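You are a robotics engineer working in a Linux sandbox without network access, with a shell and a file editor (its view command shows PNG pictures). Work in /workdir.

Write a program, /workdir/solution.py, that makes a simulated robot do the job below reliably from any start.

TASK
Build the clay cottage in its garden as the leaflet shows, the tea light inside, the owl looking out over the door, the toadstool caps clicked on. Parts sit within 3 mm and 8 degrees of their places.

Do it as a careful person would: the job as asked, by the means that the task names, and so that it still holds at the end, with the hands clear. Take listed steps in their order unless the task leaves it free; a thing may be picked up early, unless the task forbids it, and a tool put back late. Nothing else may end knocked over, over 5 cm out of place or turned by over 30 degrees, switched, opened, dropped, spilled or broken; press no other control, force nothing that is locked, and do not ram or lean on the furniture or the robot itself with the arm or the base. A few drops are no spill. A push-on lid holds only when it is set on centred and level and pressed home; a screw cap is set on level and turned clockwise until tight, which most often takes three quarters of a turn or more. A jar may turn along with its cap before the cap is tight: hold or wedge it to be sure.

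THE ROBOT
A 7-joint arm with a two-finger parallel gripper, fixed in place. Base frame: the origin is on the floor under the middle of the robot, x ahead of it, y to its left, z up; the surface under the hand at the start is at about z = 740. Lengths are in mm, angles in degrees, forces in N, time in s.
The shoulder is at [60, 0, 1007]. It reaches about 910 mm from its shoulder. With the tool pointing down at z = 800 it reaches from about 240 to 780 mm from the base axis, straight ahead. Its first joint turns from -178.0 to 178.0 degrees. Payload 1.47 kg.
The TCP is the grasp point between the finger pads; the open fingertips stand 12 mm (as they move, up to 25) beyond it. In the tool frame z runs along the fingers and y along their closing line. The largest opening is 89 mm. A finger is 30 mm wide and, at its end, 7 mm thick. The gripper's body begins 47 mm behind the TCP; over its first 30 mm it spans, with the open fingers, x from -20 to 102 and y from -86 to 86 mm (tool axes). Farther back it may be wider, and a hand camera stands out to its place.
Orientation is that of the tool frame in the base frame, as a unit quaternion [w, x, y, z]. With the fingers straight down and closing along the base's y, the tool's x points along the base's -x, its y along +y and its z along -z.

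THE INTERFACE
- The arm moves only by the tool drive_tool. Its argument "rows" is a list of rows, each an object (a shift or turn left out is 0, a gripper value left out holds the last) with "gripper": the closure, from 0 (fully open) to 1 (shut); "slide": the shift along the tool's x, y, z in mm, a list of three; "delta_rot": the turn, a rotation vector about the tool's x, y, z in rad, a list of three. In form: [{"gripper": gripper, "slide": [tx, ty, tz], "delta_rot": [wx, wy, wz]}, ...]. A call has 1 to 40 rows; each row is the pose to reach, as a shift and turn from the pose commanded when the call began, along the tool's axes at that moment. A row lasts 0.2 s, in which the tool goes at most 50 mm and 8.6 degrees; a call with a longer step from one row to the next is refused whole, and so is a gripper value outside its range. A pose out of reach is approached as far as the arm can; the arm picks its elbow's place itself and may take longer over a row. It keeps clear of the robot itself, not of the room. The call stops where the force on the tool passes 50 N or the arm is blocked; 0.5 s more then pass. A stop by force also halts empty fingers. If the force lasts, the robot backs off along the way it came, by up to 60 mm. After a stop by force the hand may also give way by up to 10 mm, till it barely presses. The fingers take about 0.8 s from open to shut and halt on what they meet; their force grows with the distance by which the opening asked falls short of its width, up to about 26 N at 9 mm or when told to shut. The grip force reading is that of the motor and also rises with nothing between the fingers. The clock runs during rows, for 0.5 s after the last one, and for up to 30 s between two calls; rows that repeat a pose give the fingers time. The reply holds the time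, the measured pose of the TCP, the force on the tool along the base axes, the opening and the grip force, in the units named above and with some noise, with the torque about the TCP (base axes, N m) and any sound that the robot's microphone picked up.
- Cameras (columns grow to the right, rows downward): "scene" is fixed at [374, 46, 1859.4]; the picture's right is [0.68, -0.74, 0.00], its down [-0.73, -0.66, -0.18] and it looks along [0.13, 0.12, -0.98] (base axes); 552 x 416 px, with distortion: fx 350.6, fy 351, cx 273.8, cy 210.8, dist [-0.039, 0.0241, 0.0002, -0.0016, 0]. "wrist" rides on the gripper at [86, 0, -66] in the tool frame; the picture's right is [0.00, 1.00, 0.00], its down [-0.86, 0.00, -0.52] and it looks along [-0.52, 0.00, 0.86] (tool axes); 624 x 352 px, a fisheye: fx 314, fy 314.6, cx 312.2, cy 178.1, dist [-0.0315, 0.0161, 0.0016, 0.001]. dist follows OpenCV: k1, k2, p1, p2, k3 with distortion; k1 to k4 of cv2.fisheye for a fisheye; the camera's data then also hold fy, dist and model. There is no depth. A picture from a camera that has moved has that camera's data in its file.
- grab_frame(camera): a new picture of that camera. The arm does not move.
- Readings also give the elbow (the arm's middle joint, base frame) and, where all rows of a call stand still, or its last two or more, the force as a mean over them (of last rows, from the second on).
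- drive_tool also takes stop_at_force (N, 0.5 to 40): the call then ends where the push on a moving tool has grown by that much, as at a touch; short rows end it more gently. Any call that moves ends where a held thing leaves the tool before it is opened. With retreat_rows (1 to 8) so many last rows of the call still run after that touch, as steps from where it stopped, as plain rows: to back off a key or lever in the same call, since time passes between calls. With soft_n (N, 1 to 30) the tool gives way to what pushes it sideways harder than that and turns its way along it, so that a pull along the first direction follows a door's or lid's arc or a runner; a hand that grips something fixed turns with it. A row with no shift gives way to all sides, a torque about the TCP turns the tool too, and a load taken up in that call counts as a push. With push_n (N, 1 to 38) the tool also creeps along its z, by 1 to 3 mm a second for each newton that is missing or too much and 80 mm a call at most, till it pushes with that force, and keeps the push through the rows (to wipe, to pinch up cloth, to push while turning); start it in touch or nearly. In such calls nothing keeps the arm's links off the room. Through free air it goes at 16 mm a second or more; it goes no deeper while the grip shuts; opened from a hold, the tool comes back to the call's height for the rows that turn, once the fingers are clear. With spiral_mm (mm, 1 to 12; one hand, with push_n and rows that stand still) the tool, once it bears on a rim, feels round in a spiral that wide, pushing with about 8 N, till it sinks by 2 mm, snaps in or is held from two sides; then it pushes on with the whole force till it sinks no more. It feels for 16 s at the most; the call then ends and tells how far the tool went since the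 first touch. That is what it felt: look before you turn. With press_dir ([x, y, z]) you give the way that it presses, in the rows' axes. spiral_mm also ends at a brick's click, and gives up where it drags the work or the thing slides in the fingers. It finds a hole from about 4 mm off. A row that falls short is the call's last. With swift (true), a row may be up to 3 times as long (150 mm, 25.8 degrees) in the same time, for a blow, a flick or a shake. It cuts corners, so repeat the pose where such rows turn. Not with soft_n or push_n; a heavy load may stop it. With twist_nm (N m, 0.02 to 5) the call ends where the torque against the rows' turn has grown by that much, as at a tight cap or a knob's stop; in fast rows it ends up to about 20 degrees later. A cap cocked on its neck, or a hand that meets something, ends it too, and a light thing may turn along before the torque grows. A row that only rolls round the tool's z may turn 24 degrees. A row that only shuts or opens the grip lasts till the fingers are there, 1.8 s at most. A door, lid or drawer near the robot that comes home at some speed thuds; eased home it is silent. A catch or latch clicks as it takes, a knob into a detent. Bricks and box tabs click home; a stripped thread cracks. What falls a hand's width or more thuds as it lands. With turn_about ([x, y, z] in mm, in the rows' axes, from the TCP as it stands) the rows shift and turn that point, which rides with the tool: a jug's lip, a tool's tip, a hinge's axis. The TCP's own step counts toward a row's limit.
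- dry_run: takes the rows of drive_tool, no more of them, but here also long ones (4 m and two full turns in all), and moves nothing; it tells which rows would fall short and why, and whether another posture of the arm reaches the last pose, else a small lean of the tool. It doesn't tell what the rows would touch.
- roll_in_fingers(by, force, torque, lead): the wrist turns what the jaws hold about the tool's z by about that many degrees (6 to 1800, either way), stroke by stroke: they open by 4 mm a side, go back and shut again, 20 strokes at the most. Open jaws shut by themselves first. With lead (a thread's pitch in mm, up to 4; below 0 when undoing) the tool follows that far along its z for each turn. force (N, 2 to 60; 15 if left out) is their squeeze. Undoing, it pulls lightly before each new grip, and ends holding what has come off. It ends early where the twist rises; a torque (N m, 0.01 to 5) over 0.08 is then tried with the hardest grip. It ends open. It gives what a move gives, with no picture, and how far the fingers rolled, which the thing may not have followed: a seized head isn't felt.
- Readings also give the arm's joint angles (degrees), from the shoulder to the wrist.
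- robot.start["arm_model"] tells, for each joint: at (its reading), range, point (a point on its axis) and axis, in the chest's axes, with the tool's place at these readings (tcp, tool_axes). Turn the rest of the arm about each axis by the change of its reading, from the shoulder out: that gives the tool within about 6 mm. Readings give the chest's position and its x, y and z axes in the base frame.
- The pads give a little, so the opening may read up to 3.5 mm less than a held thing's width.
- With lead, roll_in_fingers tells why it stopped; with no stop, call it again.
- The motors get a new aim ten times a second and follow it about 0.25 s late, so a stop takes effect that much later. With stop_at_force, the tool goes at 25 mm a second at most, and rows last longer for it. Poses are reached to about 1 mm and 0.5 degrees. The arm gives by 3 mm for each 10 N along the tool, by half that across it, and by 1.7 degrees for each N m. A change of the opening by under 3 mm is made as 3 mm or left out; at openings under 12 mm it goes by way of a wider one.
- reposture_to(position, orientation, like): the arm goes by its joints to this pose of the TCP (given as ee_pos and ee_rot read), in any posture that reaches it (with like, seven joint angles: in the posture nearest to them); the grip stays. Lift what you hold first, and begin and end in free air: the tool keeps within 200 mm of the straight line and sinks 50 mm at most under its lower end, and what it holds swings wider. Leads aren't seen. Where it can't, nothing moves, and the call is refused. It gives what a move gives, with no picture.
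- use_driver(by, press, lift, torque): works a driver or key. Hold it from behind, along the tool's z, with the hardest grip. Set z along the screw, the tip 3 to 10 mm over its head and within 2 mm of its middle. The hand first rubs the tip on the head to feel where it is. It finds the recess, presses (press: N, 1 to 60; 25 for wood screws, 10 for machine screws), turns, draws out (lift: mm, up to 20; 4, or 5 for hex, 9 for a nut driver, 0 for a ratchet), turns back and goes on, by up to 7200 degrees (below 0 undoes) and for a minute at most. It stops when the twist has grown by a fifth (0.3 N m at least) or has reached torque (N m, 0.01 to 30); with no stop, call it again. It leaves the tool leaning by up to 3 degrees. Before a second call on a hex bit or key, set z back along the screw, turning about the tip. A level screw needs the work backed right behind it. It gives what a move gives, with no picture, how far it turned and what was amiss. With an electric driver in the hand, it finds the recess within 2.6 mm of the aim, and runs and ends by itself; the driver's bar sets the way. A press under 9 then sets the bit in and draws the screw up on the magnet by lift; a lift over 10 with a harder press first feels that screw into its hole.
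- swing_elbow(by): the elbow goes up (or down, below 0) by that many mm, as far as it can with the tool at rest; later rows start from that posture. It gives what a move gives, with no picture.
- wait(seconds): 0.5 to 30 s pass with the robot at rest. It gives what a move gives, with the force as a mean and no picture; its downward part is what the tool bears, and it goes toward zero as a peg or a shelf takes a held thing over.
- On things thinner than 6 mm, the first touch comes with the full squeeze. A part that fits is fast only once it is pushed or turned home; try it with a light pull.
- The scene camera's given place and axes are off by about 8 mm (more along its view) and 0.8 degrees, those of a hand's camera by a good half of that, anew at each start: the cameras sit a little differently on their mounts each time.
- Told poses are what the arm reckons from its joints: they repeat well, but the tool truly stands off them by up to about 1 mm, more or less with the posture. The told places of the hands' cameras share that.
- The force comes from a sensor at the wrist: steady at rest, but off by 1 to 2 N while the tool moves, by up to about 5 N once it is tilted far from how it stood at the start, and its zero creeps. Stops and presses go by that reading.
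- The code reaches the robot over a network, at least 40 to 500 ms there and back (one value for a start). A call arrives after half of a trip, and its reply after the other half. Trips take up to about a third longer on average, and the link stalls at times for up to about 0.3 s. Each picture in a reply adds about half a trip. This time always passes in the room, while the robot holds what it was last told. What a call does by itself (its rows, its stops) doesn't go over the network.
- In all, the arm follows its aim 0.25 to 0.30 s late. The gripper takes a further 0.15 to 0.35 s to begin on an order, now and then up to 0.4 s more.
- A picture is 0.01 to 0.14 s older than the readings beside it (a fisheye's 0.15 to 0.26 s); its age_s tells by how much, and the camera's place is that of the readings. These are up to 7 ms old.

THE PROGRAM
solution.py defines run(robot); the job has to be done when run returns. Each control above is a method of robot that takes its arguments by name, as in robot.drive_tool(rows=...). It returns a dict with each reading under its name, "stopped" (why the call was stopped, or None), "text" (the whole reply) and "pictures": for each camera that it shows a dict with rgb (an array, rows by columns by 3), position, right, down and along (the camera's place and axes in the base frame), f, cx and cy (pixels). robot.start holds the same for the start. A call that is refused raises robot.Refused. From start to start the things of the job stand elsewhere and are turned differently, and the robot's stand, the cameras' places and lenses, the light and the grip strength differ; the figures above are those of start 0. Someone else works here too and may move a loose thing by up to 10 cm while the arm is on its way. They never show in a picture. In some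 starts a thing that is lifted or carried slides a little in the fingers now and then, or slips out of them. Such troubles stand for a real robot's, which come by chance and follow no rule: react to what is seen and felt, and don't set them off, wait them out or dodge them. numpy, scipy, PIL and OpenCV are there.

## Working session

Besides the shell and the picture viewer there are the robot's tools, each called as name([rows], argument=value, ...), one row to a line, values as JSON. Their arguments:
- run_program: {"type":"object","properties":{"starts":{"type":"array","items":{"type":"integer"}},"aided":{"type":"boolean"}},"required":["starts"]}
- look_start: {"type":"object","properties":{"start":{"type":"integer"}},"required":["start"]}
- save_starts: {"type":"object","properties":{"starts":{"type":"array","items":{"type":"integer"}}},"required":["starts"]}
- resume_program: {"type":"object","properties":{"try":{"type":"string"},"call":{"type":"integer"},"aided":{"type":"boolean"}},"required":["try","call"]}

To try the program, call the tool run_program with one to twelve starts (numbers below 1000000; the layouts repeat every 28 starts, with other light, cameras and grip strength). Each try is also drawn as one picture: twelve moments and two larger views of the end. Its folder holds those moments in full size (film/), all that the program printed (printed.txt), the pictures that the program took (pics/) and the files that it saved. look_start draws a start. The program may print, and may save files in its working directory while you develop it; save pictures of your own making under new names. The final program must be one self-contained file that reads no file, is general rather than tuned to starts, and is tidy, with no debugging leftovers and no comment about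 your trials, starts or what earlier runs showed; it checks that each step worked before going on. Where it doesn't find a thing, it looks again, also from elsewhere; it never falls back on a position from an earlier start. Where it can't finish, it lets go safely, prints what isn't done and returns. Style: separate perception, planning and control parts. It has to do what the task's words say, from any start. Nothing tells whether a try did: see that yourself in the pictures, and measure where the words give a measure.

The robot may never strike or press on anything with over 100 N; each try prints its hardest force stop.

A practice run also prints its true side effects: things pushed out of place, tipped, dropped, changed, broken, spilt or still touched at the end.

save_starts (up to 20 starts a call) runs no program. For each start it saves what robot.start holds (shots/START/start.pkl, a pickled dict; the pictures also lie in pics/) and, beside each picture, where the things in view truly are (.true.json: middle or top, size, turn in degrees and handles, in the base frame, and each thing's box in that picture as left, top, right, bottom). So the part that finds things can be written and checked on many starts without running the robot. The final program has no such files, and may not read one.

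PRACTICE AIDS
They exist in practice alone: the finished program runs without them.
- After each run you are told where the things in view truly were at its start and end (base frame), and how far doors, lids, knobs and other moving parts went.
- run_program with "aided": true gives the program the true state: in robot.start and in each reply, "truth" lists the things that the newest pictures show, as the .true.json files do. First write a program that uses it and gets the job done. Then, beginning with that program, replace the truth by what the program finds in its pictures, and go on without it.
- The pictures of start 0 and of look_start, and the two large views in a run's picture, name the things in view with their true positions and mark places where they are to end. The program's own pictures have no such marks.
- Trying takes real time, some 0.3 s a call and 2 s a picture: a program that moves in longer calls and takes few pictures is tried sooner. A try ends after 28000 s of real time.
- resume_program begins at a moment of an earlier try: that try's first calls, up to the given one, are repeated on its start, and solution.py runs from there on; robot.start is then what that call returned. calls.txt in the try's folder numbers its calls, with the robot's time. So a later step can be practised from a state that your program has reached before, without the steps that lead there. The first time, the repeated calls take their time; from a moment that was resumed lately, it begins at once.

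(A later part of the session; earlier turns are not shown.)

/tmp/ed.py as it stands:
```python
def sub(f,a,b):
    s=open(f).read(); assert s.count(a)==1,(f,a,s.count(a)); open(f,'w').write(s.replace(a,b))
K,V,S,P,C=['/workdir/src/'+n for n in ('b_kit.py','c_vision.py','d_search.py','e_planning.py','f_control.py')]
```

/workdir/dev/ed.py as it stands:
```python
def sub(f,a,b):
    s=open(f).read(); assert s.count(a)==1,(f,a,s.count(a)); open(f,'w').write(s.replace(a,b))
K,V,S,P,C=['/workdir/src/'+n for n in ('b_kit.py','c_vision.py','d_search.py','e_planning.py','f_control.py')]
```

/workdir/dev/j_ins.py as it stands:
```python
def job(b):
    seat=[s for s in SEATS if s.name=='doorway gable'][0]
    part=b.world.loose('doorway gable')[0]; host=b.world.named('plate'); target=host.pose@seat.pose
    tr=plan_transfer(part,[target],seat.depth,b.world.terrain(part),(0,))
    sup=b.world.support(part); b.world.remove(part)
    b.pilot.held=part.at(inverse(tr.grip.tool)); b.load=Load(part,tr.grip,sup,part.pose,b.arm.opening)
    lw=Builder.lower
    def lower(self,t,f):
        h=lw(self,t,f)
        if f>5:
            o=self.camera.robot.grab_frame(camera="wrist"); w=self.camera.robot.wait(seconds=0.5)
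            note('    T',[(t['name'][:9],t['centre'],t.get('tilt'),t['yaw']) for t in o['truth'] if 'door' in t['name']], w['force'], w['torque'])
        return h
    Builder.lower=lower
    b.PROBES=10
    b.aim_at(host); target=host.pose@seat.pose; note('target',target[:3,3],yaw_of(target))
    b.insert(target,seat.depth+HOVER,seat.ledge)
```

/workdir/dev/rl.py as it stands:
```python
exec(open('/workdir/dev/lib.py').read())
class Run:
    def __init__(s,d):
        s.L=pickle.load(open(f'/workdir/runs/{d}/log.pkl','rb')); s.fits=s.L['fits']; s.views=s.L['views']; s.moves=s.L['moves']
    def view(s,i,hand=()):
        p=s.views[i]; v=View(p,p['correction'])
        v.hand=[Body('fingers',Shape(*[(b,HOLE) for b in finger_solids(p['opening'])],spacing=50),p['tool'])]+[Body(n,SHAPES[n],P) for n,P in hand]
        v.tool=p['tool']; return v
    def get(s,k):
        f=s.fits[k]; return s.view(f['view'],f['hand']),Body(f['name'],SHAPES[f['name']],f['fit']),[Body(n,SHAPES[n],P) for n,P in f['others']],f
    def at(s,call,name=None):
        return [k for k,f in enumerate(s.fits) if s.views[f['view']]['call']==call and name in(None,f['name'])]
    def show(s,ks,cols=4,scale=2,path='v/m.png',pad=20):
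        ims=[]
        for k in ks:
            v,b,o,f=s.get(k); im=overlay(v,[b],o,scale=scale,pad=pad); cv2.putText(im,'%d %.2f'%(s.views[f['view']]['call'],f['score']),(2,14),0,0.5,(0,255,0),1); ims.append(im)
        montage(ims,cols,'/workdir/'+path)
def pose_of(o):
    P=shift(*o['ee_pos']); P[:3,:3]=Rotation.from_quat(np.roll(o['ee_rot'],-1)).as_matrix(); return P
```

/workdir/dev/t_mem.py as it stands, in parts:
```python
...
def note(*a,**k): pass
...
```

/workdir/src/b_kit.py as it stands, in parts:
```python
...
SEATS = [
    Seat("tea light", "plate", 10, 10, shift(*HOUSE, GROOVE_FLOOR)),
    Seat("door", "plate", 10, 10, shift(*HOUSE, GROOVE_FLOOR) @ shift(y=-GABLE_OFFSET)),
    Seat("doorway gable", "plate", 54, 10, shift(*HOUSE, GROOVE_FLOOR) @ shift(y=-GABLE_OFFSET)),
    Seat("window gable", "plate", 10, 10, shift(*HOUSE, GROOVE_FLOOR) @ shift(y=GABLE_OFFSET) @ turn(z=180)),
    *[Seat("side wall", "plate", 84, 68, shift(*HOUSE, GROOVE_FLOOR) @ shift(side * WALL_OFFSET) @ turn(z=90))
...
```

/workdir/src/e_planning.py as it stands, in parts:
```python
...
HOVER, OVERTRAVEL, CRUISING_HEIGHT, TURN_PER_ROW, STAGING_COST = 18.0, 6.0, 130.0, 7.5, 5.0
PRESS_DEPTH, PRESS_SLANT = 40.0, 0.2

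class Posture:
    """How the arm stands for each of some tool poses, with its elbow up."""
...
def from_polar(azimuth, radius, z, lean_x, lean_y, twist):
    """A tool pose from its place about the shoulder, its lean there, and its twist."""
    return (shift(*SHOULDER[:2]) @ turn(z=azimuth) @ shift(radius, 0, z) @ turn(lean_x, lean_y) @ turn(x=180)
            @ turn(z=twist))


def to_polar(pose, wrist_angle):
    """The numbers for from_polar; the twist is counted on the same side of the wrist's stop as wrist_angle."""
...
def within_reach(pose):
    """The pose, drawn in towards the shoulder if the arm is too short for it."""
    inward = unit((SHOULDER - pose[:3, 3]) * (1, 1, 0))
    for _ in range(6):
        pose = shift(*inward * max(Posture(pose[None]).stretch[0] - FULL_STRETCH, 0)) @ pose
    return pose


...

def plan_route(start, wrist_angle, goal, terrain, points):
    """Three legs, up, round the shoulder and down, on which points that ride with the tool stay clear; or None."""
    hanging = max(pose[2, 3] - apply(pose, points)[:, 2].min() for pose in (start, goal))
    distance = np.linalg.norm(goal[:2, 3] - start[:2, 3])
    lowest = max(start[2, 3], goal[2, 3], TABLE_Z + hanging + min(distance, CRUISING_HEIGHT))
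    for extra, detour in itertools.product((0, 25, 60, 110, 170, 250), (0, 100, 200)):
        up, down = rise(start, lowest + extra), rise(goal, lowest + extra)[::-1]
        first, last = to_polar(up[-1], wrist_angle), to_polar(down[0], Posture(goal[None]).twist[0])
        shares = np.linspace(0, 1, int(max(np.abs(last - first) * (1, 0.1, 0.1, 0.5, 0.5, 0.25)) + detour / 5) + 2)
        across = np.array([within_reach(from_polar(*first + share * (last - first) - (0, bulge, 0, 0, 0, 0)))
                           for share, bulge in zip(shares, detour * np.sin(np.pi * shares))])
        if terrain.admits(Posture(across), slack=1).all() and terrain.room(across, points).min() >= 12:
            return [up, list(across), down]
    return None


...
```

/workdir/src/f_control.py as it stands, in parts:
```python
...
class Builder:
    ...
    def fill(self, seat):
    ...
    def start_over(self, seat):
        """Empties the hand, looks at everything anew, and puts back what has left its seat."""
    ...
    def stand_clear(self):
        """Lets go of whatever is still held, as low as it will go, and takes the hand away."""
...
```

```bash
cd /workdir && cat dev/q21.py; python3 dev/q21.py 2>&1 | tail -30; sed -e 's/b.PROBES=10/pass/' dev/j_ins.py > /tmp/j2.py; python3 dev/restore.py 058_start178 93 /tmp/j2.py
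```

```text
import glob,re,collections,sys
C=collections.defaultdict(list); G=[]
for d in sorted(sum([glob.glob(f'/workdir/runs/{a}*') for a in sys.argv[1:]],[])):
    try: L=open(d+'/notes.txt').read().split('\n')
    except: continue
    cur=None
    for l in L:
        m=re.match(r'\[(\d+)\] (.*)',l)
        if not m: continue
        t=m[2]
        if t.startswith('=='):
            cur=re.match(r'== ([a-z ]+) ',t)[1]; C[cur].append(0); hs=[]
        if t.startswith('probe'): C[cur][-1]+=1
        if t.startswith('lower'):
            v=[float(x) for x in re.findall(r'-?\d+\.\d*',t[t.index('['):].split(']')[0])]
            if len(v)==6: hs.append(v[2])
        if t.startswith('gauge') and len(hs)>1: G.append((cur,round(hs[-2],1),float(t.split()[1])))
for k,v in C.items(): print(k,sorted(collections.Counter(v).items()))
for k in C: print(k,[g[1:] for g in sorted(G) if g[0]==k])
```

resume_program(try="057_start178", call=94, aided=true)

```text
start 178: the program ran to its end; ended at 384 s after 55 calls; force stops 0; side effects: ct front gable is still touched; picture: runs/064_start178/film.png
truly, at the start (base frame, mm): garden plate middle [577.0, 63.0, 780.0], turned 106.0 degrees; electric tea light middle [466.0, -306.0, 758.0], turned -15.0 degrees; cottage door middle [460.0, 323.0, 773.0], turned -96.0 degrees; doorway gable middle [618.0, 306.0, 802.0], turned -96.0 degrees; cottage side wall middle [512.0, 317.0, 782.0], turned -96.0 degrees; window gable middle [670.0, 300.0, 802.0], turned -96.0 degrees; cottage side wall middle [564.0, 312.0, 782.0], turned -96.0 degrees; cottage roof middle [628.0, -240.0, 783.0], turned -51.0 degrees; chimney middle [475.0, -231.0, 759.0], turned 132.0 degrees; chimney pot middle [481.0, -386.0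, 748.0], turned -167.0 degrees; little owl middle [469.0, -137.0, 759.0], turned -36.0 degrees; large fir tier middle [340.0, 139.0, 750.0], turned 18.0 degrees; medium fir tier middle [372.0, 531.0, 750.0], turned -122.0 degrees; small fir tier middle [719.0, 395.0, 757.0], turned 171.0 degrees; picket fence middle [462.0, -476.0, 759.0], turned 5.0 degrees; picket fence middle [332.0, -200.0, 759.0], turned 53.0 degrees
truly, at the end (base frame, mm): garden plate middle [576.0, 64.0, 780.0], turned 106.0 degrees; electric tea light middle [566.0, 17.0, 762.0], turned 18.0 degrees; cottage door middle [605.0, 29.0, 771.0], turned 106.0 degrees; doorway gable middle [603.0, 28.0, 800.0], turned 106.0 degrees; cottage side wall middle [512.0, 317.0, 782.0], turned -96.0 degrees; window gable middle [670.0, 300.0, 802.0], turned -96.0 degrees; cottage side wall middle [564.0, 312.0, 782.0], turned -96.0 degrees; cottage roof middle [628.0, -240.0, 783.0], turned -51.0 degrees; chimney middle [475.0, -231.0, 759.0], turned 132.0 degrees; chimney pot middle [481.0, -386.0, 748.0], turned -167.0 degrees; little owl middle [469.0, -137.0, 759.0], turned -36.0 degrees; large fir tier middle [340.0, 139.0, 750.0], turned 18.0 degrees; medium fir tier middle [372.0, 531.0, 750.0], turned -122.0 degrees; small fir tier middle [719.0, 395.0, 757.0], turned 171.0 degrees; picket fence middle [462.0, -476.0, 759.0], turned 5.0 degrees; picket fence middle [332.0, -200.0, 759.0], turned 53.0 degrees
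```

```bash
cd /workdir && tail -12 runs/064_start178/notes.txt | cut -c1-230; python3 dev/q21.py 026 027 029 050 | cut -c1-400; python3 - <<'EOF'
import pickle,numpy as np
np.set_printoptions(precision=2,suppress=True,linewidth=200)
L=pickle.load(open('/workdir/runs/064_start178/log.pkl','rb'))
for c,n,k,o in L['moves'][:12]:
    print(c,n,{x:y for x,y in k.items() if x!='rows'},len(k.get('rows',[])),o['ee_pos'],o['force'],o['torque'],o['stopped'])
EOF
```

```text
[42]     T [('cottage d', [606.0, 29.0, 771.0], 0, 106.0), ('doorway g', [602.0, 29.0, 810.0], 0, 106.0)] [1.7, -2.2, -0.3] [-0.28, -0.14, -0.02]
[42] probe [ 0.   -1.    0.25]
[44] lower 3.0 [ 0.02 -0.28 10.3   0.06  0.49 -0.37] 
[45] lower 9.0 [ 0.11  0.36 10.    0.26  0.21 -0.37] 
[47]     T [('cottage d', [606.0, 30.0, 771.0], 1, 106.0), ('doorway g', [603.0, 30.0, 810.0], 1, 106.0)] [1.7, -3.0, 0.1] [-0.22, -0.06, -0.02]
[47] probe [0.8 0.6 0. ]
[49] lower 3.0 [ 0.41 -0.12 10.29  0.1   0.24 -0.12] 
[50] lower 9.0 [ 0.63 -0.14 10.19  0.08  0.08 -0.12] 
[52]     T [('cottage d', [606.0, 30.0, 771.0], 1, 106.0), ('doorway g', [602.0, 30.0, 810.0], 0, 106.0)] [1.0, -2.4, -0.5] [-0.3, -0.11, -0.02]
[52] probe [-0.8   0.2   0.25]
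[54] lower 3.0 [ 0.62 -0.21  0.09  0.19 -0.27 -0.37] 
[55] cpu 1 s
tea light [(0, 12), (1, 17), (2, 2)]
door [(0, 10), (1, 15), (2, 4)]
doorway gable [(0, 10), (1, 17), (2, 2)]
window gable [(0, 11), (1, 17), (2, 2)]
side wall [(0, 21), (1, 34), (2, 3), (7, 1), (28, 1)]
roof [(0, 10), (1, 18), (2, 1)]
owl [(0, 12), (1, 19)]
chimney [(0, 10), (1, 18), (3, 1)]
chimney pot [(0, 10), (1, 19)]
large tier [(0, 12), (1, 18), (2, 1)]
medium tier [(0, 11), (1, 18), (2, 1)]
small tier [(0, 10), (1, 19)]
cap [(0, 21), (1, 38)]
fence [(0, 18), (1, 34), (2, 3), (13, 1)]
tea light [(3.7, 3.3), (4.2, 4.3)]
door [(3.5, 3.7), (3.8, 3.8), (4.1, 3.9), (4.6, 4.5)]
doorway gable [(3.2, 3.3), (6.4, 6.1)]
window gable [(7.3, 7.5), (8.5, 0.6), (8.6, 0.5), (9.7, 0.0), (11.8, 3.1)]
side wall [(3.5, 0.0), (3.5, 4.6), (3.9, 0.0), (5.2, 5.2), (5.8, 5.7), (6.1, 6.1), (8.7, 8.7), (9.6, 0.0)]
roof [(5.7, 5.1), (5.8, 4.9), (6.8, 6.3)]
owl []
chimney [(11.3, 1.8)]
chimney pot []
large tier [(3.8, 3.8)]
medium tier [(3.6, 3.5)]
small tier []
cap []
fence [(3.1, 3.4), (4.3, 4.1), (4.7, 4.4), (12.4, 2.4)]
2 drive_tool {} 3 [605.1, 28.7, 928.1] [0.3, 0.0, -0.9] [0.01, 0.04, -0.01] None
3 drive_tool {'stop_at_force': 3.0} 40 [605.1, 28.5, 890.0] [0.5, 0.1, -1.1] [0.0, 0.09, -0.01] None
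4 drive_tool {'stop_at_force': 3.0} 40 [605.1, 28.5, 865.8] [-0.1, -0.2, 0.3] [0.06, 0.04, -0.01] stopped in row 28: the force on the tool changed by as much as was asked; the commanded pose now lies on the row's line, as far along as the tool got
5 drive_tool {'stop_at_force': 9.0} 19 [605.7, 28.1, 865.5] [1.2, -0.5, 0.8] [0.0, -0.03, -0.04] stopped in row 10: the force on the tool changed by as much as was asked; the commanded pose now lies on the row's line, as far along as the tool got
7 wait {'seconds': 0.5} 0 [605.4, 27.9, 865.4] [1.9, -0.8, -0.1] [-0.03, -0.13, 0.03] None
8 drive_tool {} 7 [604.7, 28.5, 868.6] [0.2, -1.6, -1.7] [-0.3, 0.01, -0.01] None
9 drive_tool {'stop_at_force': 3.0} 23 [605.4, 28.9, 866.2] [0.7, -1.5, -0.1] [-0.12, 0.0, 0.01] stopped in row 8: the force on the tool changed by as much as was asked; the commanded pose now lies on the row's line, as far along as the tool got
10 drive_tool {'stop_at_force': 9.0} 20 [605.2, 28.5, 866.1] [1.2, -2.4, 0.6] [-0.11, -0.08, -0.01] stopped in row 10: the force on the tool changed by as much as was asked; the commanded pose now lies on the row's line, as far along as the tool got
12 wait {'seconds': 0.5} 0 [604.9, 28.7, 866.2] [1.5, -2.6, 0.1] [-0.22, -0.11, -0.02] None
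13 drive_tool {} 7 [603.8, 29.2, 868.3] [1.4, -2.5, -2.0] [-0.24, -0.11, 0.0] None
14 drive_tool {'stop_at_force': 3.0} 23 [604.6, 29.3, 866.2] [0.3, -2.5, 0.6] [-0.32, 0.05, 0.01] stopped in row 8: the force on the tool changed by as much as was asked; the commanded pose now lies on the row's line, as far along as the tool got
15 drive_tool {'stop_at_force': 9.0} 20 [605.8, 29.7, 866.3] [0.8, -2.3, 1.2] [-0.14, -0.03, 0.02] stopped in row 11: the force on the tool changed by as much as was asked; the commanded pose now lies on the row's line, as far along as the tool got
```

```bash
cd /workdir && grep -n "==\|TROUBLE\|stock plate" runs/058_start178/notes.txt | cut -c1-150 | head -30; sed -n '120,260p' runs/057_start178/calls.txt | awk '{printf "%s:%s:%s ", $1,$2,substr($4,1,1)}'; echo; cat runs/057_start178/printed.txt | cut -c1-200; cat dev/j_lost.py
```

```text
15:[42] == tea light 0.0 w 37 lean 0 tip 0  [0.0]
24:[64] == door 1.3 w 13 lean 0 tip 0  [1.3]
35:[87] == doorway gable 0.3 w 9 lean 0 tip 0  [0.3]
63:[126] == window gable 0.4 w 9 lean 0 tip 0  [0.4]
78:[151] == side wall 0.5 w 9 lean 3 tip 0  [0.5, 0.6]
91:[176] == side wall 0.5 w 9 lean 3 tip 0  [0.5]
101:[199] == roof 0.2 w 15.6 lean 0 tip 0  [0.2]
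110:[219] == owl 1.3 w 24 lean 0 tip 0  [1.3]
125:[244] == chimney 0.1 w 26 lean 0 tip 0  [0.1]
135:[263] == chimney pot 3.0 w 16 lean 0 tip 0  [3.0]
145:[282] == large tier 0.2 w 54 lean 0 tip 0  [0.2]
154:[303] == medium tier 1.0 w 44 lean 0 tip 0  [1.0]
163:[325] == small tier 4.0 w 32 lean 16 tip 0  [4.0]
172:[346] == cap 1.3 w 30 lean 0 tip 0  [1.3, 1.3]
183:[373] == cap 2.2 w 30 lean 8 tip 0  [2.2]
195:[403] == fence 11.5 w 55.7 lean 3 tip 0  [11.5, 16.8, 11.5, 16.9]
204:[425] == fence 2.0 w 57.2 lean 0 tip 0  [2.0]
120:349.0:d 121:351.9:d 122:354.2:d 123:356.8:d 124:359.8:d 125:362.1:d 126:364.9:d 127:367.8:d 128:370.1:d 129:372.3:d 130:375.5:d 131:377.8:d 132:380.6:d 133:383.6:d 134:385.9:d 135:388.8:d 136:391.7:d 137:394.0:d 138:396.8:d 139:399.5:d 140:401.8:d 141:404.5:d 142:407.5:d 143:409.8:d 144:412.6:d 145:415.5:d 146:417.8:d 147:419.9:d 148:423.1:d 149:425.4:d 150:427.9:d 151:430.9:d 152:433.2:d 153:436.1:d 154:438.8:d 155:441.1:d 156:443.9:d 157:446.8:d 158:449.1:d 159:451.6:d 160:454.5:d 161:456.8:d 162:459.6:d 163:462.5:d 164:464.8:d 165:467.6:d 166:470.2:d 167:472.5:d 168:475.3:d 169:478.0:d 170:480.3:d 171:483.2:d 172:485.9:d 173:488.2:d 174:491.0:d 175:494.0:d 176:495.3:d 177:498.1:d 178:504.4:d 179:507.0:d 180:507.3:g 181:509.1:d 182:515.2:d 183:518.0:d 184:520.9:d 185:523.5:d 186:526.0:d 187:530.1:d 188:531.8:d 189:534.5:d 190:537.6:d 191:540.0:r 192:541.8:d 193:546.1:d 194:546.5:g 195:550.2:d 196:550.6:g 197:554.3:d 198:554.7:g 199:558.5:d 200:558.8:g 201:562.6:d 202:563.0:g 203:566.7:d 204:567.1:g 205:570.4:d 206:570.8:g 207:574.8:d 208:575.1:g 209:579.1:d 210:579.4:g 211:583.4:d 212:584.0:g 213:596.7:d 214:599.8:d 215:600.2:g 216:603.6:d 217:605.5:d 218:605.9:g 219:609.6:d 220:611.6:d 221:614.2:d 222:616.8:d 223:623.1:d 224:625.4:d 225:625.8:g 226:627.6:d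 227:636.5:d 228:639.1:d 229:643.5:d 230:645.8:d 231:648.1:d 232:651.3:d 233:653.6:d 234:656.0:d 235:659.1:d 236:661.4:d 237:664.0:d 238:667.3:d 239:669.6:d 240:672.0:d 241:675.4:d 242:677.7:d 243:680.2:d 244:685.7:d 245:688.0:d 246:690.9:d 247:693.7:d 248:696.0:d 249:698.9:d 250:703.3:d 251:706.4:d 252:709.2:d 253:711.5:d 254:714.3:d 255:719.0:d 256:720.7:d 257:723.4:d 258:725.2:d 259:726.7:d 260:727.1:g 
doorway gable: it does not go in
side wall: it does not go in
side wall: it does not go in
side wall: it does not go in
side wall: the arm was stopped (stopped in row 4: the held thing left the tool; the commanded pose is now the measured one)
side wall: it does not go in
side wall: it does not go in
Stopped: the side wall could not be put in its place. Not done: side wall, roof, owl, chimney, chimney pot, large tier, medium tier, small tier, cap, cap, fence, fence.
def job(b):
    def truth(tag):
        o=b.camera.robot.grab_frame(camera="wrist"); note(tag,[(t['name'],t['centre'],t.get('tilt'),t['yaw']) for t in o['truth'] if t['name'].endswith(b.last.name)])
        if b.pilot.held:
            h=b.pilot.held.at(b.arm.pose@b.pilot.held.pose); note('   believed',h.middle,round(tilt_of(h.pose),1),b.arm.opening)
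    td=Builder.touch_down; tk=Builder.take; wd=Builder.withdraw
    def touch(self,*a):
        if not self.load.support: truth('HOVER')
        return td(self,*a)
    def take(self,*a): tk(self,*a); truth('LIFTED')
    def withdraw(self,*a): wd(self,*a); truth('LEFT')
    Builder.touch_down=touch; Builder.take=take; Builder.withdraw=withdraw
    assert b.arm.opening>40
    b.world.lose(b.last)
    b.pilot.rest(); b.scout.take_stock()
    b.ATTEMPTS=2
    for s in [s for s in SEATS if s not in b.done][:1]: b.fill(s)
    b.stand_clear()
```

```bash
cd /workdir && cat > dev/j_over.py <<'EOF'
def job(b):
    seat=[s for s in SEATS if s not in b.done][0]; note('done',[s.name for s in b.done],seat.name)
    b.ATTEMPTS=3
    b.start_over(seat); b.fill(seat)
    b.stand_clear()
EOF
python3 dev/restore.py 058_start178 87 dev/j_over.py
```

```text
(no output)
```

resume_program(try="057_start178", call=191, aided=true)

```text
start 178: the program ran to its end; ended at 861 s after 116 calls; force stops 0; side effects: none; picture: runs/065_start178/film.png
truly, at the start (base frame, mm): garden plate middle [577.0, 63.0, 780.0], turned 106.0 degrees; electric tea light middle [466.0, -306.0, 758.0], turned -15.0 degrees; cottage door middle [460.0, 323.0, 773.0], turned -96.0 degrees; doorway gable middle [618.0, 306.0, 802.0], turned -96.0 degrees; cottage side wall middle [512.0, 317.0, 782.0], turned -96.0 degrees; window gable middle [670.0, 300.0, 802.0], turned -96.0 degrees; cottage side wall middle [564.0, 312.0, 782.0], turned -96.0 degrees; cottage roof middle [628.0, -240.0, 783.0], turned -51.0 degrees; chimney middle [475.0, -231.0, 759.0], turned 132.0 degrees; chimney pot middle [481.0, -386.0, 748.0], turned -167.0 degrees; little owl middle [469.0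, -137.0, 759.0], turned -36.0 degrees; large fir tier middle [340.0, 139.0, 750.0], turned 18.0 degrees; medium fir tier middle [372.0, 531.0, 750.0], turned -122.0 degrees; small fir tier middle [719.0, 395.0, 757.0], turned 171.0 degrees; picket fence middle [462.0, -476.0, 759.0], turned 5.0 degrees; picket fence middle [332.0, -200.0, 759.0], turned 53.0 degrees
truly, at the end (base frame, mm): garden plate middle [576.0, 64.0, 780.0], turned 106.0 degrees; electric tea light middle [564.0, 16.0, 762.0], turned 16.0 degrees; cottage door middle [605.0, 29.0, 771.0], turned 106.0 degrees; doorway gable middle [603.0, 28.0, 800.0], turned 106.0 degrees; cottage side wall middle [512.0, 317.0, 782.0], turned -96.0 degrees; window gable middle [669.0, 300.0, 802.0], turned -96.0 degrees; cottage side wall middle [563.0, 312.0, 782.0], turned -96.0 degrees; cottage roof middle [628.0, -240.0, 783.0], turned -51.0 degrees; chimney middle [475.0, -231.0, 759.0], turned 132.0 degrees; chimney pot middle [481.0, -386.0, 748.0], turned -167.0 degrees; little owl middle [469.0, -137.0, 759.0], turned -36.0 degrees; large fir tier middle [340.0, 139.0, 750.0], turned 18.0 degrees; medium fir tier middle [372.0, 531.0, 750.0], turned -122.0 degrees; small fir tier middle [719.0, 395.0, 757.0], turned 171.0 degrees; picket fence middle [462.0, -476.0, 759.0], turned 5.0 degrees; picket fence middle [332.0, -200.0, 759.0], turned 53.0 degrees
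```

```bash
cd /workdir && cut -c1-170 runs/065_start178/notes.txt | grep -v "stock\|racked"
```

```text
[0] done ['tea light', 'door'] doorway gable
[23] seated tea light 0.75
[23] seated door 0.17
[26]   fit plate [-0.4   0.16 -0.12 -0.   -0.    0.01] 0.93 1191
[26]   fit door [ 0.01  0.21 -0.   -0.    0.    0.01] 0.14 66
[29]   fit plate [ 0.13 -0.15  0.    0.   -0.   -0.02] 0.9 1091
[29]   fit door [-0.04  0.05 -0.   -0.   -0.   -0.  ] 0.17 100
[31]   fit plate [-0.08  0.27  0.04 -0.    0.    0.08] 0.89 1452
[31]   fit door [-0.01  0.01  0.   -0.    0.   -0.  ] 0.09 102
[31] TOPPLED door 0.91 [586.36  33.14 769.42] 57
[40] measure door 0.85 [ 0.35  0.46  0.08  1.01 -0.12  1.13]
[40] == door 12.6 w 28 lean 42 tip 0 STAGING [12.6] 0 0
[48] measure door 0.86 [-0.39  0.17  0.08 -0.05  0.04 -0.06]
[51]   fit door [ 0.37  0.05  0.15  0.    0.   -0.  ] 1.0 105
[53] gripped 28.1 28 [-0.17 -0.13 -0.27  0.14 -0.1   0.06]
[59] lower 3.0 [ 0.21 -0.33  0.45 -0.09 -0.02  0.26] 
[61] == door 0.3 w 13 lean 0 tip 0  [0.3] 0 4
[64]   fit door [-0.3   0.39 -0.   -0.    0.    1.47] 1.0 120
[67]   fit door [-0.12  0.08 -0.08 -0.   -0.    0.  ] 1.0 112
[69] gripped 13.3 13 [ 0.28  0.19  0.14  0.   -0.16  0.17]
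[74]   fit plate [ 0.28 -0.13  0.08  0.   -0.   -0.06] 0.91 601
[74] probe [0. 0. 0.]
[76] lower 3.0 [-0.52 -0.28  3.01 -0.03  0.02  0.07] 
[77] lower 9.0 [-0.36 -0.44  3.01 -0.03  0.02  0.07] 
[79] lower 3.0 [ 0.14 -0.22 13.01 -0.03  0.02  0.07] 
[79] gauge 3.0 APPLIED
[79] probe [0. 0. 0.]
[81] lower 3.0 [-0.37 -0.12  3.01 -0.03  0.02  0.07] 
[86]   fit plate [-0.08 -0.08  0.06  0.   -0.   -0.02] 0.92 1111
[86]   fit door [ 0.04 -0.18  0.    0.    0.    0.04] 0.7 97
[86] == doorway gable 0.3 w 9 lean 0 tip 0  [0.3] 0 4
[89]   fit rack [ 0.74  0.03  0.03  0.   -0.    0.01] 0.64 376
[89]   fit doorway gable [ 5.95 -0.03 -0.    0.    0.    0.  ] 0.84 334
[92]   fit doorway gable [ 0.12  0.2   0.01 -0.    0.   -0.05] 0.71 156
[94] gripped 9.1 9 [ 0.18 -0.12  0.14  0.05  0.14 -0.  ]
[99]   fit plate [-0.13  0.27 -0.01  0.    0.    0.01] 0.95 639
[99] probe [0. 0. 0.]
[102] lower 3.0 [-0.36 -0.54  5.89  0.01  0.03  0.08] 
[103] lower 9.0 [-0.46 -0.51  5.79  0.01  0.03  0.08] 
[105] lower 3.0 [-0.   -0.07 15.59  0.01  0.03  0.08] 
[105] gauge 5.6 APPLIED
[105] probe [0. 0. 0.]
[107] lower 3.0 [-0.73  0.04  5.69  0.03  0.19  0.08] 
[112]   fit plate [ 0.25 -0.1  -0.05 -0.    0.    0.01] 0.94 667
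[112]   fit doorway gable [ 0.21 -0.11  0.    0.    0.    0.02] 0.87 166
[115] cpu 15 s
```

```bash
cd /workdir && grep -n "==\|TROUBLE\|stock plate" runs/058_start180/notes.txt | cut -c1-150 | head -12; sed -n '140,200p' runs/057_start180/calls.txt | awk '{printf "%s:%s:%s ", $1,$2,substr($4,1,1)}'; echo; sed -n '/== side wall/,/== roof/p' runs/058_start180/notes.txt | cut -c1-150 | head -40
```

```text
14:[36] == tea light 0.0 w 37 lean 0 tip 0  [0.0]
23:[58] == door 1.3 w 13 lean 0 tip 0  [1.3]
33:[80] == doorway gable 4.0 w 9 lean 24 tip 0  [4.0]
43:[101] == window gable 8.2 w 9 lean 48 tip 0  [8.2]
54:[122] == side wall 0.5 w 9 lean 3 tip 0  [0.5, 1.1]
64:[146] == side wall 1.1 w 9 lean 3 tip 0  [1.1]
74:[169] == roof 0.1 w 15.6 lean 0 tip 0  [0.1]
80:[183] TROUBLE the roof is not where it was
81:[206] stock plate 0.83
94:[206] == roof 0.2 w 15.6 lean 0 tip 0  [0.2]
103:[226] == owl 1.2 w 24 lean 0 tip 0  [1.2]
118:[252] == chimney 0.2 w 26 lean 0 tip 0  [0.2]
140:336.3:d 141:337.7:d 142:337.8:g 143:339.1:d 144:344.6:d 145:353.2:d 146:361.8:d 147:364.5:d 148:365.8:d 149:368.0:d 150:369.7:d 151:371.5:d 152:371.5:g 153:373.3:d 154:378.3:d 155:379.7:d 156:379.8:g 157:382.8:d 158:384.4:d 159:384.5:g 160:387.4:d 161:389.0:d 162:391.4:d 163:393.1:d 164:394.1:d 165:396.8:d 166:398.9:r 167:400.4:d 168:403.8:d 169:403.9:g 170:407.2:d 171:407.3:g 172:410.6:d 173:410.6:g 174:414.0:d 175:414.0:g 176:417.3:d 177:417.4:g 178:420.7:d 179:420.8:g 180:423.7:d 181:423.7:g 182:427.3:d 183:427.3:g 184:430.9:d 185:430.9:g 186:434.4:d 187:434.5:g 188:446.9:d 189:450.1:d 190:450.2:g 191:453.5:d 192:454.7:d 193:454.8:g 194:459.3:d 195:459.4:g 196:467.2:d 197:469.4:r 198:470.8:d 199:473.6:d 200:473.7:g 
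[122] == side wall 0.5 w 9 lean 3 tip 0  [0.5, 1.1]
[127]   fit rack [ 0.13  0.12  0.1   0.01  0.   -0.03] 0.72 488
[127]   fit side wall [-0.29 -0.19 -0.    0.   -0.    0.01] 0.92 199
[130]   fit side wall [ 0.03 -0.07 -0.1  -0.    0.    0.  ] 0.5 134
[132] gripped 8.7 9 [ 0.05 -0.22 -0.    0.03  0.02  0.06]
[137]   fit plate [ 0.08  0.67 -0.06 -0.    0.   -0.12] 0.88 1040
[137] probe [0. 0. 0.]
[141] lower 3.0 [-0.52 -0.    0.41 -0.23 -0.08 -0.17] 
[146]   fit plate [-0.1  -0.13 -0.03 -0.    0.    0.11] 0.8 869
[146]   fit side wall [-0.01  0.27 -0.   -0.   -0.   -0.03] 0.89 75
[146] == side wall 1.1 w 9 lean 3 tip 0  [1.1]
[150]   fit rack [-0.12 -0.35  0.03  0.01  0.    0.  ] 0.66 579
[150]   fit side wall [-0.43 -0.11 -0.    0.   -0.    0.01] 0.94 200
[153]   fit side wall [ 0.12  0.41 -0.06 -0.   -0.   -0.11] 0.57 136
[155] gripped 9.3 9 [0.17 0.16 0.59 0.29 0.03 0.32]
[160]   fit plate [ 0.15 -0.06 -0.07 -0.    0.   -0.11] 0.82 1004
[160] probe [0. 0. 0.]
[164] lower 3.0 [-0.13 -0.08  1.1  -0.02 -0.18 -0.12] 
[169]   fit plate [-0.35 -0.09  0.03 -0.    0.    0.07] 0.78 724
[169]   fit side wall [-0.02 -0.02 -0.    0.   -0.   -0.15] 0.92 74
[169] == roof 0.1 w 15.6 lean 0 tip 0  [0.1]
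```

```bash
cd /workdir && sed -e '/assert b.arm/d' dev/j_lost.py > /tmp/j3.py && python3 dev/restore.py 058_start180 153 /tmp/j3.py
```

```text
(no output)
```

resume_program(try="057_start180", call=166, aided=true)

```text
start 180: the program ran to its end; ended at 653 s after 127 calls; force stops 0; side effects: ct side is still touched; picture: runs/066_start180/film.png
truly, at the start (base frame, mm): garden plate middle [330.0, 523.0, 780.0], turned 136.0 degrees; electric tea light middle [199.0, 400.0, 758.0], turned 0.0 degrees; cottage door middle [125.0, 621.0, 773.0], turned -48.0 degrees; doorway gable middle [244.0, 727.0, 802.0], turned -48.0 degrees; cottage side wall middle [164.0, 656.0, 782.0], turned -48.0 degrees; window gable middle [282.0, 761.0, 802.0], turned -48.0 degrees; cottage side wall middle [203.0, 691.0, 782.0], turned -48.0 degrees; cottage roof middle [502.0, 301.0, 783.0], turned 165.0 degrees; chimney middle [562.0, 479.0, 759.0], turned 68.0 degrees; chimney pot middle [430.0, 196.0, 748.0], turned 15.0 degrees; little owl middle [687.0, 152.0, 759.0], turned 26.0 degrees; large fir tier middle [163.0, 804.0, 750.0], turned -44.0 degrees; medium fir tier middle [136.0, 512.0, 750.0], turned 52.0 degrees; small fir tier middle [53.0, 695.0, 757.0], turned -30.0 degrees; picket fence middle [497.0, 129.0, 759.0], turned -24.0 degrees; picket fence middle [617.0, 167.0, 759.0], turned -146.0 degrees
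truly, at the end (base frame, mm): garden plate middle [330.0, 523.0, 780.0], turned 136.0 degrees; electric tea light middle [344.0, 477.0, 762.0], turned -14.0 degrees; cottage door middle [373.0, 507.0, 771.0], turned -44.0 degrees; doorway gable middle [371.0, 506.0, 800.0], turned 136.0 degrees; cottage side wall middle [373.0, 450.0, 780.0], turned -134.0 degrees; window gable middle [316.0, 448.0, 800.0], turned -44.0 degrees; cottage side wall middle [470.0, 200.0, 911.0], turned -132.0 degrees; cottage roof middle [502.0, 301.0, 783.0], turned 165.0 degrees; chimney middle [562.0, 479.0, 759.0], turned 68.0 degrees; chimney pot middle [430.0, 196.0, 748.0], turned 15.0 degrees; little owl middle [687.0, 152.0, 759.0], turned 26.0 degrees; large fir tier middle [163.0, 804.0, 750.0], turned -44.0 degrees; medium fir tier middle [136.0, 512.0, 750.0], turned 52.0 degrees; small fir tier middle [53.0, 695.0, 757.0], turned -30.0 degrees; picket fence middle [497.0, 129.0, 759.0], turned -24.0 degrees; picket fence middle [617.0, 167.0, 759.0], turned -146.0 degrees
side wall: a move was refused (it found no way there; nothing moved)
side wall: a move was refused (it found no way there; nothing moved)
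JOB TROUBLE the side wall could not be put in its place
```

```bash
cd /workdir && cut -c1-230 runs/066_start180/notes.txt | grep -v "stock \|racked"; tail -12 runs/066_start180/calls.txt
```

```text
[23] TOPPLED side wall 0.89 [123.29 721.63 744.75] 90
[31] measure side wall 0.87 [-0.06 -0.28  0.39 -0.19  0.13 -0.93]
[31] seated tea light 0.94
[31] seated door 0.74
[31] seated doorway gable 0.89
[31] seated window gable 0.9
[31] seated side wall 0.91
[31] == side wall 22.0 w 72 lean 90 tip 0 STAGING [22.0] 90 0
[39] measure side wall 0.86 [ 0.32 -0.31 -0.51  0.24  0.01  0.24]
[42]   fit side wall [-0.42  0.    0.22 -0.   -0.    0.25] 0.84 202
[44] gripped 71.9 72 [ 0.29  0.04 -0.25  0.05 -0.11  0.03]
[46] LIFTED [('cottage side wall', [373.0, 450.0, 780.0], 0, -134.0), ('cottage side wall', [123.0, 722.0, 757.0], 90, -45.0)]
[46]    believed [123.76 721.35 755.99] 90.0 71.9
[50] HOVER [('cottage side wall', [373.0, 450.0, 780.0], 0, -134.0), ('cottage side wall', [-20.0, 584.0, 763.0], 90, 8.0)]
[50]    believed [-18.59 584.61 762.31] 90.1 71.9
[52] lower 3.0 [ 0.45 -0.56 -0.09  0.03  0.08  0.11] 
[55] LEFT [('cottage side wall', [373.0, 450.0, 780.0], 0, -134.0), ('cottage side wall', [-19.0, 585.0, 744.0], 90, 8.0)]
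[55] == side wall 11.6 w 73.6 lean 42 tip 0 STAGING [11.6] 0 0
[63] measure side wall 0.89 [ 0.29 -0.3  -0.27  0.04  0.32  0.05]
[66]   fit side wall [ 0.17 -0.39  0.23  0.    0.    0.09] 0.92 194
[68] gripped 73.5 73.6 [ 0.36 -0.07  0.25 -0.01  0.19  0.1 ]
[70] LIFTED [('cottage side wall', [373.0, 450.0, 780.0], 0, -134.0), ('cottage side wall', [-19.0, 585.0, 756.0], 90, 8.0)]
[70]    believed [-18.61 584.63 755.46] 90.0 73.5
[73] TROUBLE a move was refused (it found no way there; nothing moved)
[77] HOVER [('cottage side wall', [373.0, 450.0, 780.0], 0, -134.0), ('cottage side wall', [-20.0, 586.0, 762.0], 90, 8.0)]
[77]    believed [-19.61 585.66 761.3 ] 90.4 73.5
[79] lower 3.0 [ 0.21  0.04 -0.08  0.25 -0.18 -0.  ] 
[82] LEFT [('cottage side wall', [373.0, 450.0, 780.0], 0, -134.0), ('cottage side wall', [-19.0, 585.0, 744.0], 90, 8.0)]
[105] seated tea light 0.96
[105]   fit door [-0.   -0.29  0.01  0.06 -0.01  0.03] 0.56 75
[105] seated door 0.56
[105] seated doorway gable 0.9
[105] seated window gable 0.86
[105] seated side wall 0.9
[105] == side wall 11.6 w 73.6 lean 42 tip 0 STAGING [11.6] 0 0
[113] measure side wall 0.83 [ 0.62  0.17 -0.64 -0.05 -0.1  -0.18]
[116]   fit side wall [ 0.42 -0.48 -0.27  0.    0.01  0.09] 0.91 194
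[118] gripped 73.5 73.6 [ 0.29 -0.3  -0.09  0.1  -0.03  0.16]
[120] LIFTED [('cottage side wall', [373.0, 450.0, 780.0], 0, -134.0), ('cottage side wall', [-18.0, 585.0, 756.0], 90, 8.0)]
[120]    believed [-18.03 585.21 756.28] 90.0 73.5
[123] TROUBLE a move was refused (it found no way there; nothing moved)
[124] cpu 21 s
280 630.3 s grab_frame
281 634.1 s drive_tool
282 636.1 s drive_tool
283 636.2 s grab_frame
284 639.1 s drive_tool
285 641.2 s drive_tool
286 643.6 s drive_tool
287 643.7 s grab_frame
288 646.5 s drive_tool
289 651.6 s drive_tool
290 652.6 s drive_tool
291 652.7 s grab_frame
```

View /workdir/runs/066_start180/film.png

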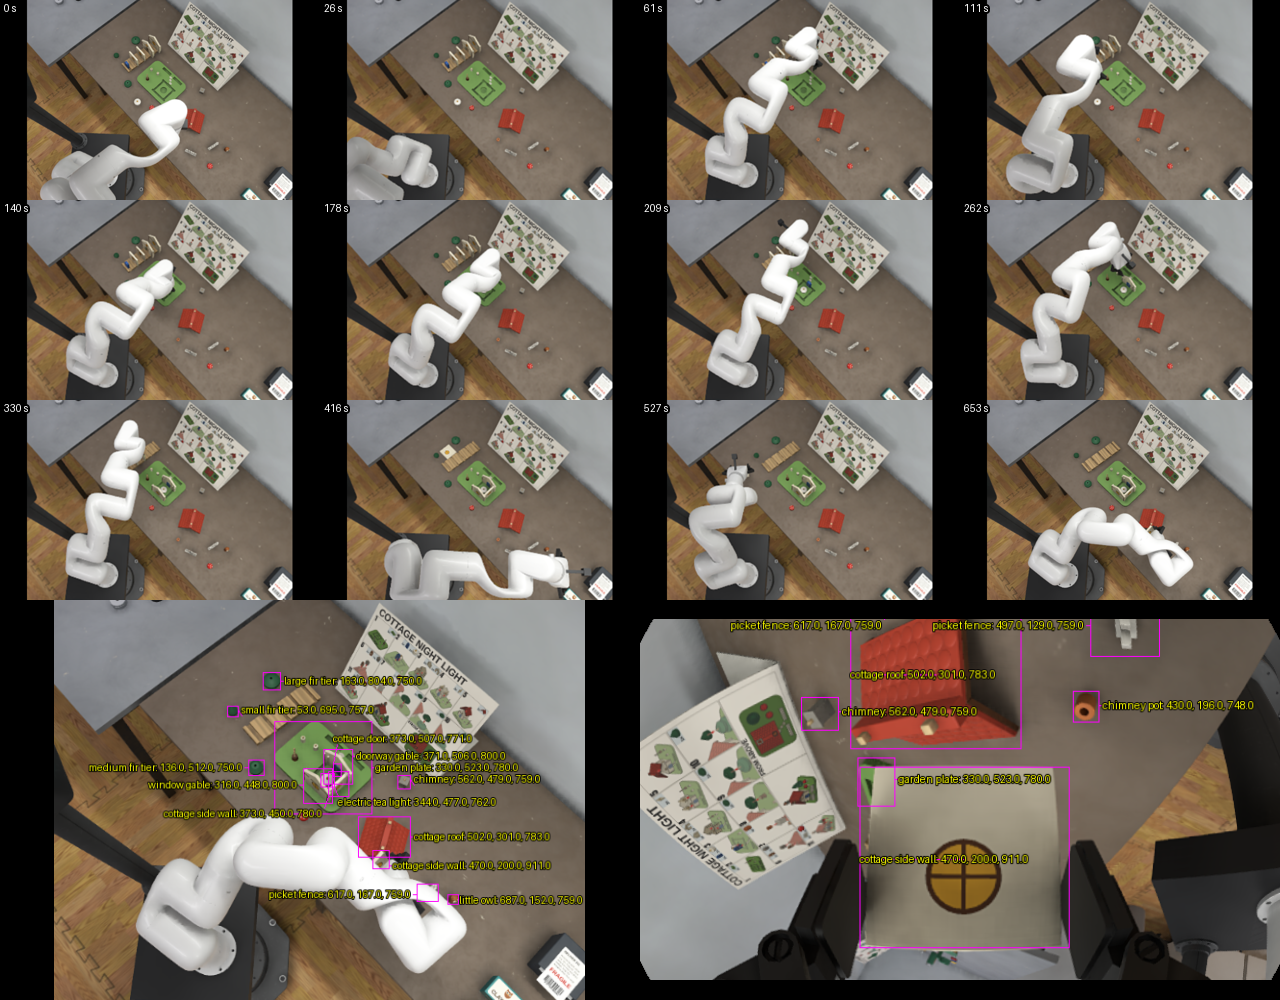

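```bash
cd /workdir && python3 - <<'EOF'
import pickle,numpy as np
np.set_printoptions(precision=2,suppress=True,linewidth=200)
L=pickle.load(open('/workdir/runs/066_start180/log.pkl','rb'))
for c,n,k,o in L['moves']:
  if 66<c<80 or c>117:
    print(c,n,{x:y for x,y in k.items() if x!='rows'},len(k.get('rows',[])),o['ee_pos'],o['ee_rot'],o['joint angles'],o['stopped'])
    if 'reach' in o['text']: print('     ',[l for l in o['text'].split('\n') if 'reach' in l])
print(L['moves'][0][3]['text'])
EOF
python3 - <<'EOF'
import pickle,glob
s=pickle.load(open(sorted(glob.glob('/workdir/shots/*/start.pkl'))[0],'rb'))
print(s['arm_model'])
EOF
```

```text
67 drive_tool {'stop_at_force': 4} 11 [-15.7, 565.8, 764.7] [-0.308, 0.599, 0.689, 0.268] [108.9, 39.2, -14.0, 135.4, -8.7, -42.6, 13.0] None
68 drive_tool {} 2 [-15.7, 565.7, 765.0] [-0.308, 0.599, 0.688, 0.268] [108.9, 39.1, -14.0, 135.4, -8.7, -42.6, 13.0] None
69 drive_tool {} 8 [-15.9, 565.3, 776.2] [-0.308, 0.599, 0.689, 0.268] [108.9, 36.7, -14.0, 136.4, -9.0, -41.2, 12.7] None
71 drive_tool {} 7 [-15.4, 565.5, 826.5] [-0.308, 0.599, 0.688, 0.268] [108.7, 26.8, -14.1, 139.3, -10.0, -34.3, 11.8] None
72 drive_tool {} 21 [-29.0, 577.1, 826.2] [0.13, 0.281, 0.927, 0.214] [82.3, 67.0, 60.8, 72.8, 93.5, -79.6, -175.3] None
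      ['out of reach, approached as far as the arm can: row 12 (row 12: joint 7 at its end (1 is at the shoulder); short by 2.0 mm and 7.0 degrees)']
73 drive_tool {} 13 [-29.1, 575.9, 831.4] [0.129, 0.281, 0.927, 0.213] [81.1, 68.2, 64.1, 73.0, 91.2, -81.8, -175.3] None
      ['out of reach, approached as far as the arm can: row 1 (row 1: joint 7 at its end (1 is at the shoulder); short by 5.0 mm and 0.0 degrees)']
74 drive_tool {} 2 [-28.9, 576.1, 831.5] [0.129, 0.281, 0.927, 0.213] [81.2, 68.2, 64.0, 73.0, 91.2, -81.8, -175.3] None
75 drive_tool {} 15 [-16.1, 566.3, 831.5] [-0.312, 0.6, 0.686, 0.268] [41.4, 68.8, 79.1, 129.5, 46.7, -60.2, -86.1] None
76 drive_tool {} 7 [-16.8, 566.2, 781.9] [-0.312, 0.6, 0.686, 0.268] [43.4, 75.1, 73.1, 128.8, 37.7, -61.8, -83.6] None
78 drive_tool {} 3 [-16.7, 566.2, 782.1] [-0.312, 0.6, 0.686, 0.268] [43.3, 75.1, 73.1, 128.8, 37.7, -61.8, -83.6] None
79 drive_tool {'stop_at_force': 3.0} 28 [-15.6, 565.7, 764.8] [-0.309, 0.599, 0.687, 0.27] [44.3, 76.5, 70.6, 128.2, 34.9, -62.1, -82.4] stopped in row 23: the force on the tool changed by as much as was asked; the commanded pose now lies on the row's line, as far along as the tool got
118 drive_tool {} 2 [-15.4, 566.1, 765.4] [-0.308, 0.601, 0.688, 0.265] [110.9, 39.3, -16.8, 135.3, -10.9, -42.4, 16.1] None
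119 drive_tool {} 9 [-15.2, 565.6, 777.2] [-0.308, 0.601, 0.688, 0.265] [110.9, 36.8, -16.9, 136.2, -11.3, -40.9, 15.9] None
121 drive_tool {} 9 [-14.8, 565.7, 926.1] [-0.308, 0.601, 0.688, 0.265] [108.5, 8.7, -15.0, 140.3, -16.4, -17.4, 14.8] None
122 drive_tool {} 32 [474.1, 185.0, 925.4] [-0.256, 0.909, -0.309, -0.108] [56.7, 53.9, -78.3, 105.3, -100.6, -94.9, 175.6] None
      ['out of reach, approached as far as the arm can: row 21 (row 21: joint 6, 7 at its end (1 is at the shoulder); short by 12.0 mm and 3.0 degrees)']
123 drive_tool {} 10 [472.2, 182.7, 934.3] [-0.262, 0.909, -0.308, -0.106] [57.2, 52.6, -79.1, 105.9, -101.2, -94.9, 175.4] None
      ['out of reach, approached as far as the arm can: row 2 (row 2: joint 6, 7 at its end (1 is at the shoulder); short by 22.0 mm and 1.0 degrees)']
time_s: 400.3
ee_pos: [142.1, 391.4, 1111.1]
ee_rot: [0.001, 0.424, 0.906, 0.0]
force: [-0.3, -0.1, 0.4]
mean force: [-0.33, -0.15, 0.37]
torque: [0.03, -0.02, 0.01]
opening: 0.0
grasp_force: 21.1
joint angles: [75.5, -14.6, 2.2, 108.4, 0.5, 86.2, -52.2]
elbow: [52.1, -22.1, 1303.9]
joints allow a turn about the tool's z of: [230.0, -130.0]
chest position: [0.0, -0.1, 1007.0]
chest axes: [[1.0, 0.0, 0.0], [0.0, 1.0, 0.0], [0.0, 0.0, 1.0]]
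{'at': [60.32, -20.85, 1.75, 119.71, 0.6, 81.11, -118.15], 'range': [[-175.0, 175.0], [-116.0, 118.0], [-175.0, 175.0], [-3.0, 181.0], [-175.0, 175.0], [-95.0, 178.0], [-175.0, 175.0]], 'point': [[60.0, 0.0, 0.0], [60.0, 0.0, 0.0], [8.4, -90.6, 273.8], [31.2, -47.2, 292.5], [195.8, 262.1, 316.2], [195.8, 262.1, 316.2], [231.7, 329.1, 219.3]], 'axis': [[0.0, 0.0, 1.0], [-0.8688, 0.4952, 0.0], [-0.1763, -0.3092, 0.9345], [-0.8825, 0.4703, -0.0108], [0.4661, 0.8712, -0.1542], [-0.8818, 0.4717, -0.0005], [0.0006, 0.0, -1.0]], 'slides': [False, False, False, False, False, False, False], 'tcp': [231.8, 329.1, 69.5], 'tool_axes': [[-1.0, 0.0, -0.0006], [0.0, 1.0, 0.0], [0.0006, 0.0, -1.0]]}
```

```bash
cd /workdir && cat > /tmp/e2.py <<'EOF'
exec(open('/workdir/dev/ed.py').read())
sub(P,'''def plan_route(start, wrist_angle, goal, terrain, points):''','''def swing(first, last, detour):
    """Poses between two polar places, drawn in by a detour half way.

    From one strong lean to another the hand goes by way of the upright, or the wrist would flip over.
    """
    change = np.abs(last - first)
    shares = np.linspace(0, 1, int(max(change * (1, 0.1, 0.1, 0.5, 0.5, 0.25)) + detour / 5) + 2)[:, None]
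    places = first + shares * (last - first) - np.sin(np.pi * shares) * (0, detour, 0, 0, 0, 0)
    if np.hypot(*change[3:5]) > SHARP_SWERVE:
        places[:, 3:5] = np.where(shares < 0.5, first[3:5], last[3:5]) * np.abs(1 - 2 * shares)
    return np.array([within_reach(from_polar(*place)) for place in places])


def plan_route(start, wrist_angle, goal, terrain, points):''')
sub(P,'''        first, last = to_polar(up[-1], wrist_angle), to_polar(down[0], Posture(goal[None]).twist[0])
        shares = np.linspace(0, 1, int(max(np.abs(last - first) * (1, 0.1, 0.1, 0.5, 0.5, 0.25)) + detour / 5) + 2)
        across = np.array([within_reach(from_polar(*first + share * (last - first) - (0, bulge, 0, 0, 0, 0)))
                           for share, bulge in zip(shares, detour * np.sin(np.pi * shares))])
''','''        across = swing(to_polar(up[-1], wrist_angle), to_polar(down[0], Posture(goal[None]).twist[0]), detour)
''')
sub(P,'PRESS_DEPTH, PRESS_SLANT = 40.0, 0.2','PRESS_DEPTH, PRESS_SLANT, SHARP_SWERVE = 40.0, 0.2, 35.0')
EOF
python3 /tmp/e2.py && python3 dev/restore.py 058_start180 153 /tmp/j3.py
```

```text
(no output)
```

resume_program(try="057_start180", call=166, aided=true)

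```text
start 180: the program ran to its end; ended at 725 s after 160 calls; force stops 0; side effects: none; picture: runs/067_start180/film.png
truly, at the start (base frame, mm): garden plate middle [330.0, 523.0, 780.0], turned 136.0 degrees; electric tea light middle [199.0, 400.0, 758.0], turned 0.0 degrees; cottage door middle [125.0, 621.0, 773.0], turned -48.0 degrees; doorway gable middle [244.0, 727.0, 802.0], turned -48.0 degrees; cottage side wall middle [164.0, 656.0, 782.0], turned -48.0 degrees; window gable middle [282.0, 761.0, 802.0], turned -48.0 degrees; cottage side wall middle [203.0, 691.0, 782.0], turned -48.0 degrees; cottage roof middle [502.0, 301.0, 783.0], turned 165.0 degrees; chimney middle [562.0, 479.0, 759.0], turned 68.0 degrees; chimney pot middle [430.0, 196.0, 748.0], turned 15.0 degrees; little owl middle [687.0, 152.0, 759.0], turned 26.0 degrees; large fir tier middle [163.0, 804.0, 750.0], turned -44.0 degrees; medium fir tier middle [136.0, 512.0, 750.0], turned 52.0 degrees; small fir tier middle [53.0, 695.0, 757.0], turned -30.0 degrees; picket fence middle [497.0, 129.0, 759.0], turned -24.0 degrees; picket fence middle [617.0, 167.0, 759.0], turned -146.0 degrees
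truly, at the end (base frame, mm): garden plate middle [330.0, 523.0, 780.0], turned 136.0 degrees; electric tea light middle [344.0, 477.0, 762.0], turned -14.0 degrees; cottage door middle [373.0, 507.0, 771.0], turned -44.0 degrees; doorway gable middle [371.0, 506.0, 800.0], turned 136.0 degrees; cottage side wall middle [373.0, 450.0, 780.0], turned -134.0 degrees; window gable middle [316.0, 448.0, 800.0], turned -44.0 degrees; cottage side wall middle [315.0, 505.0, 780.0], turned 47.0 degrees; cottage roof middle [502.0, 301.0, 783.0], turned 165.0 degrees; chimney middle [562.0, 479.0, 759.0], turned 68.0 degrees; chimney pot middle [430.0, 196.0, 748.0], turned 15.0 degrees; little owl middle [687.0, 152.0, 759.0], turned 26.0 degrees; large fir tier middle [163.0, 804.0, 750.0], turned -44.0 degrees; medium fir tier middle [136.0, 512.0, 750.0], turned 52.0 degrees; small fir tier middle [48.0, 695.0, 757.0], turned -32.0 degrees; picket fence middle [497.0, 129.0, 759.0], turned -24.0 degrees; picket fence middle [617.0, 167.0, 759.0], turned -146.0 degrees
side wall: the arm was stopped (stopped in row 5: the held thing left the tool; the commanded pose is now the measured one)
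```

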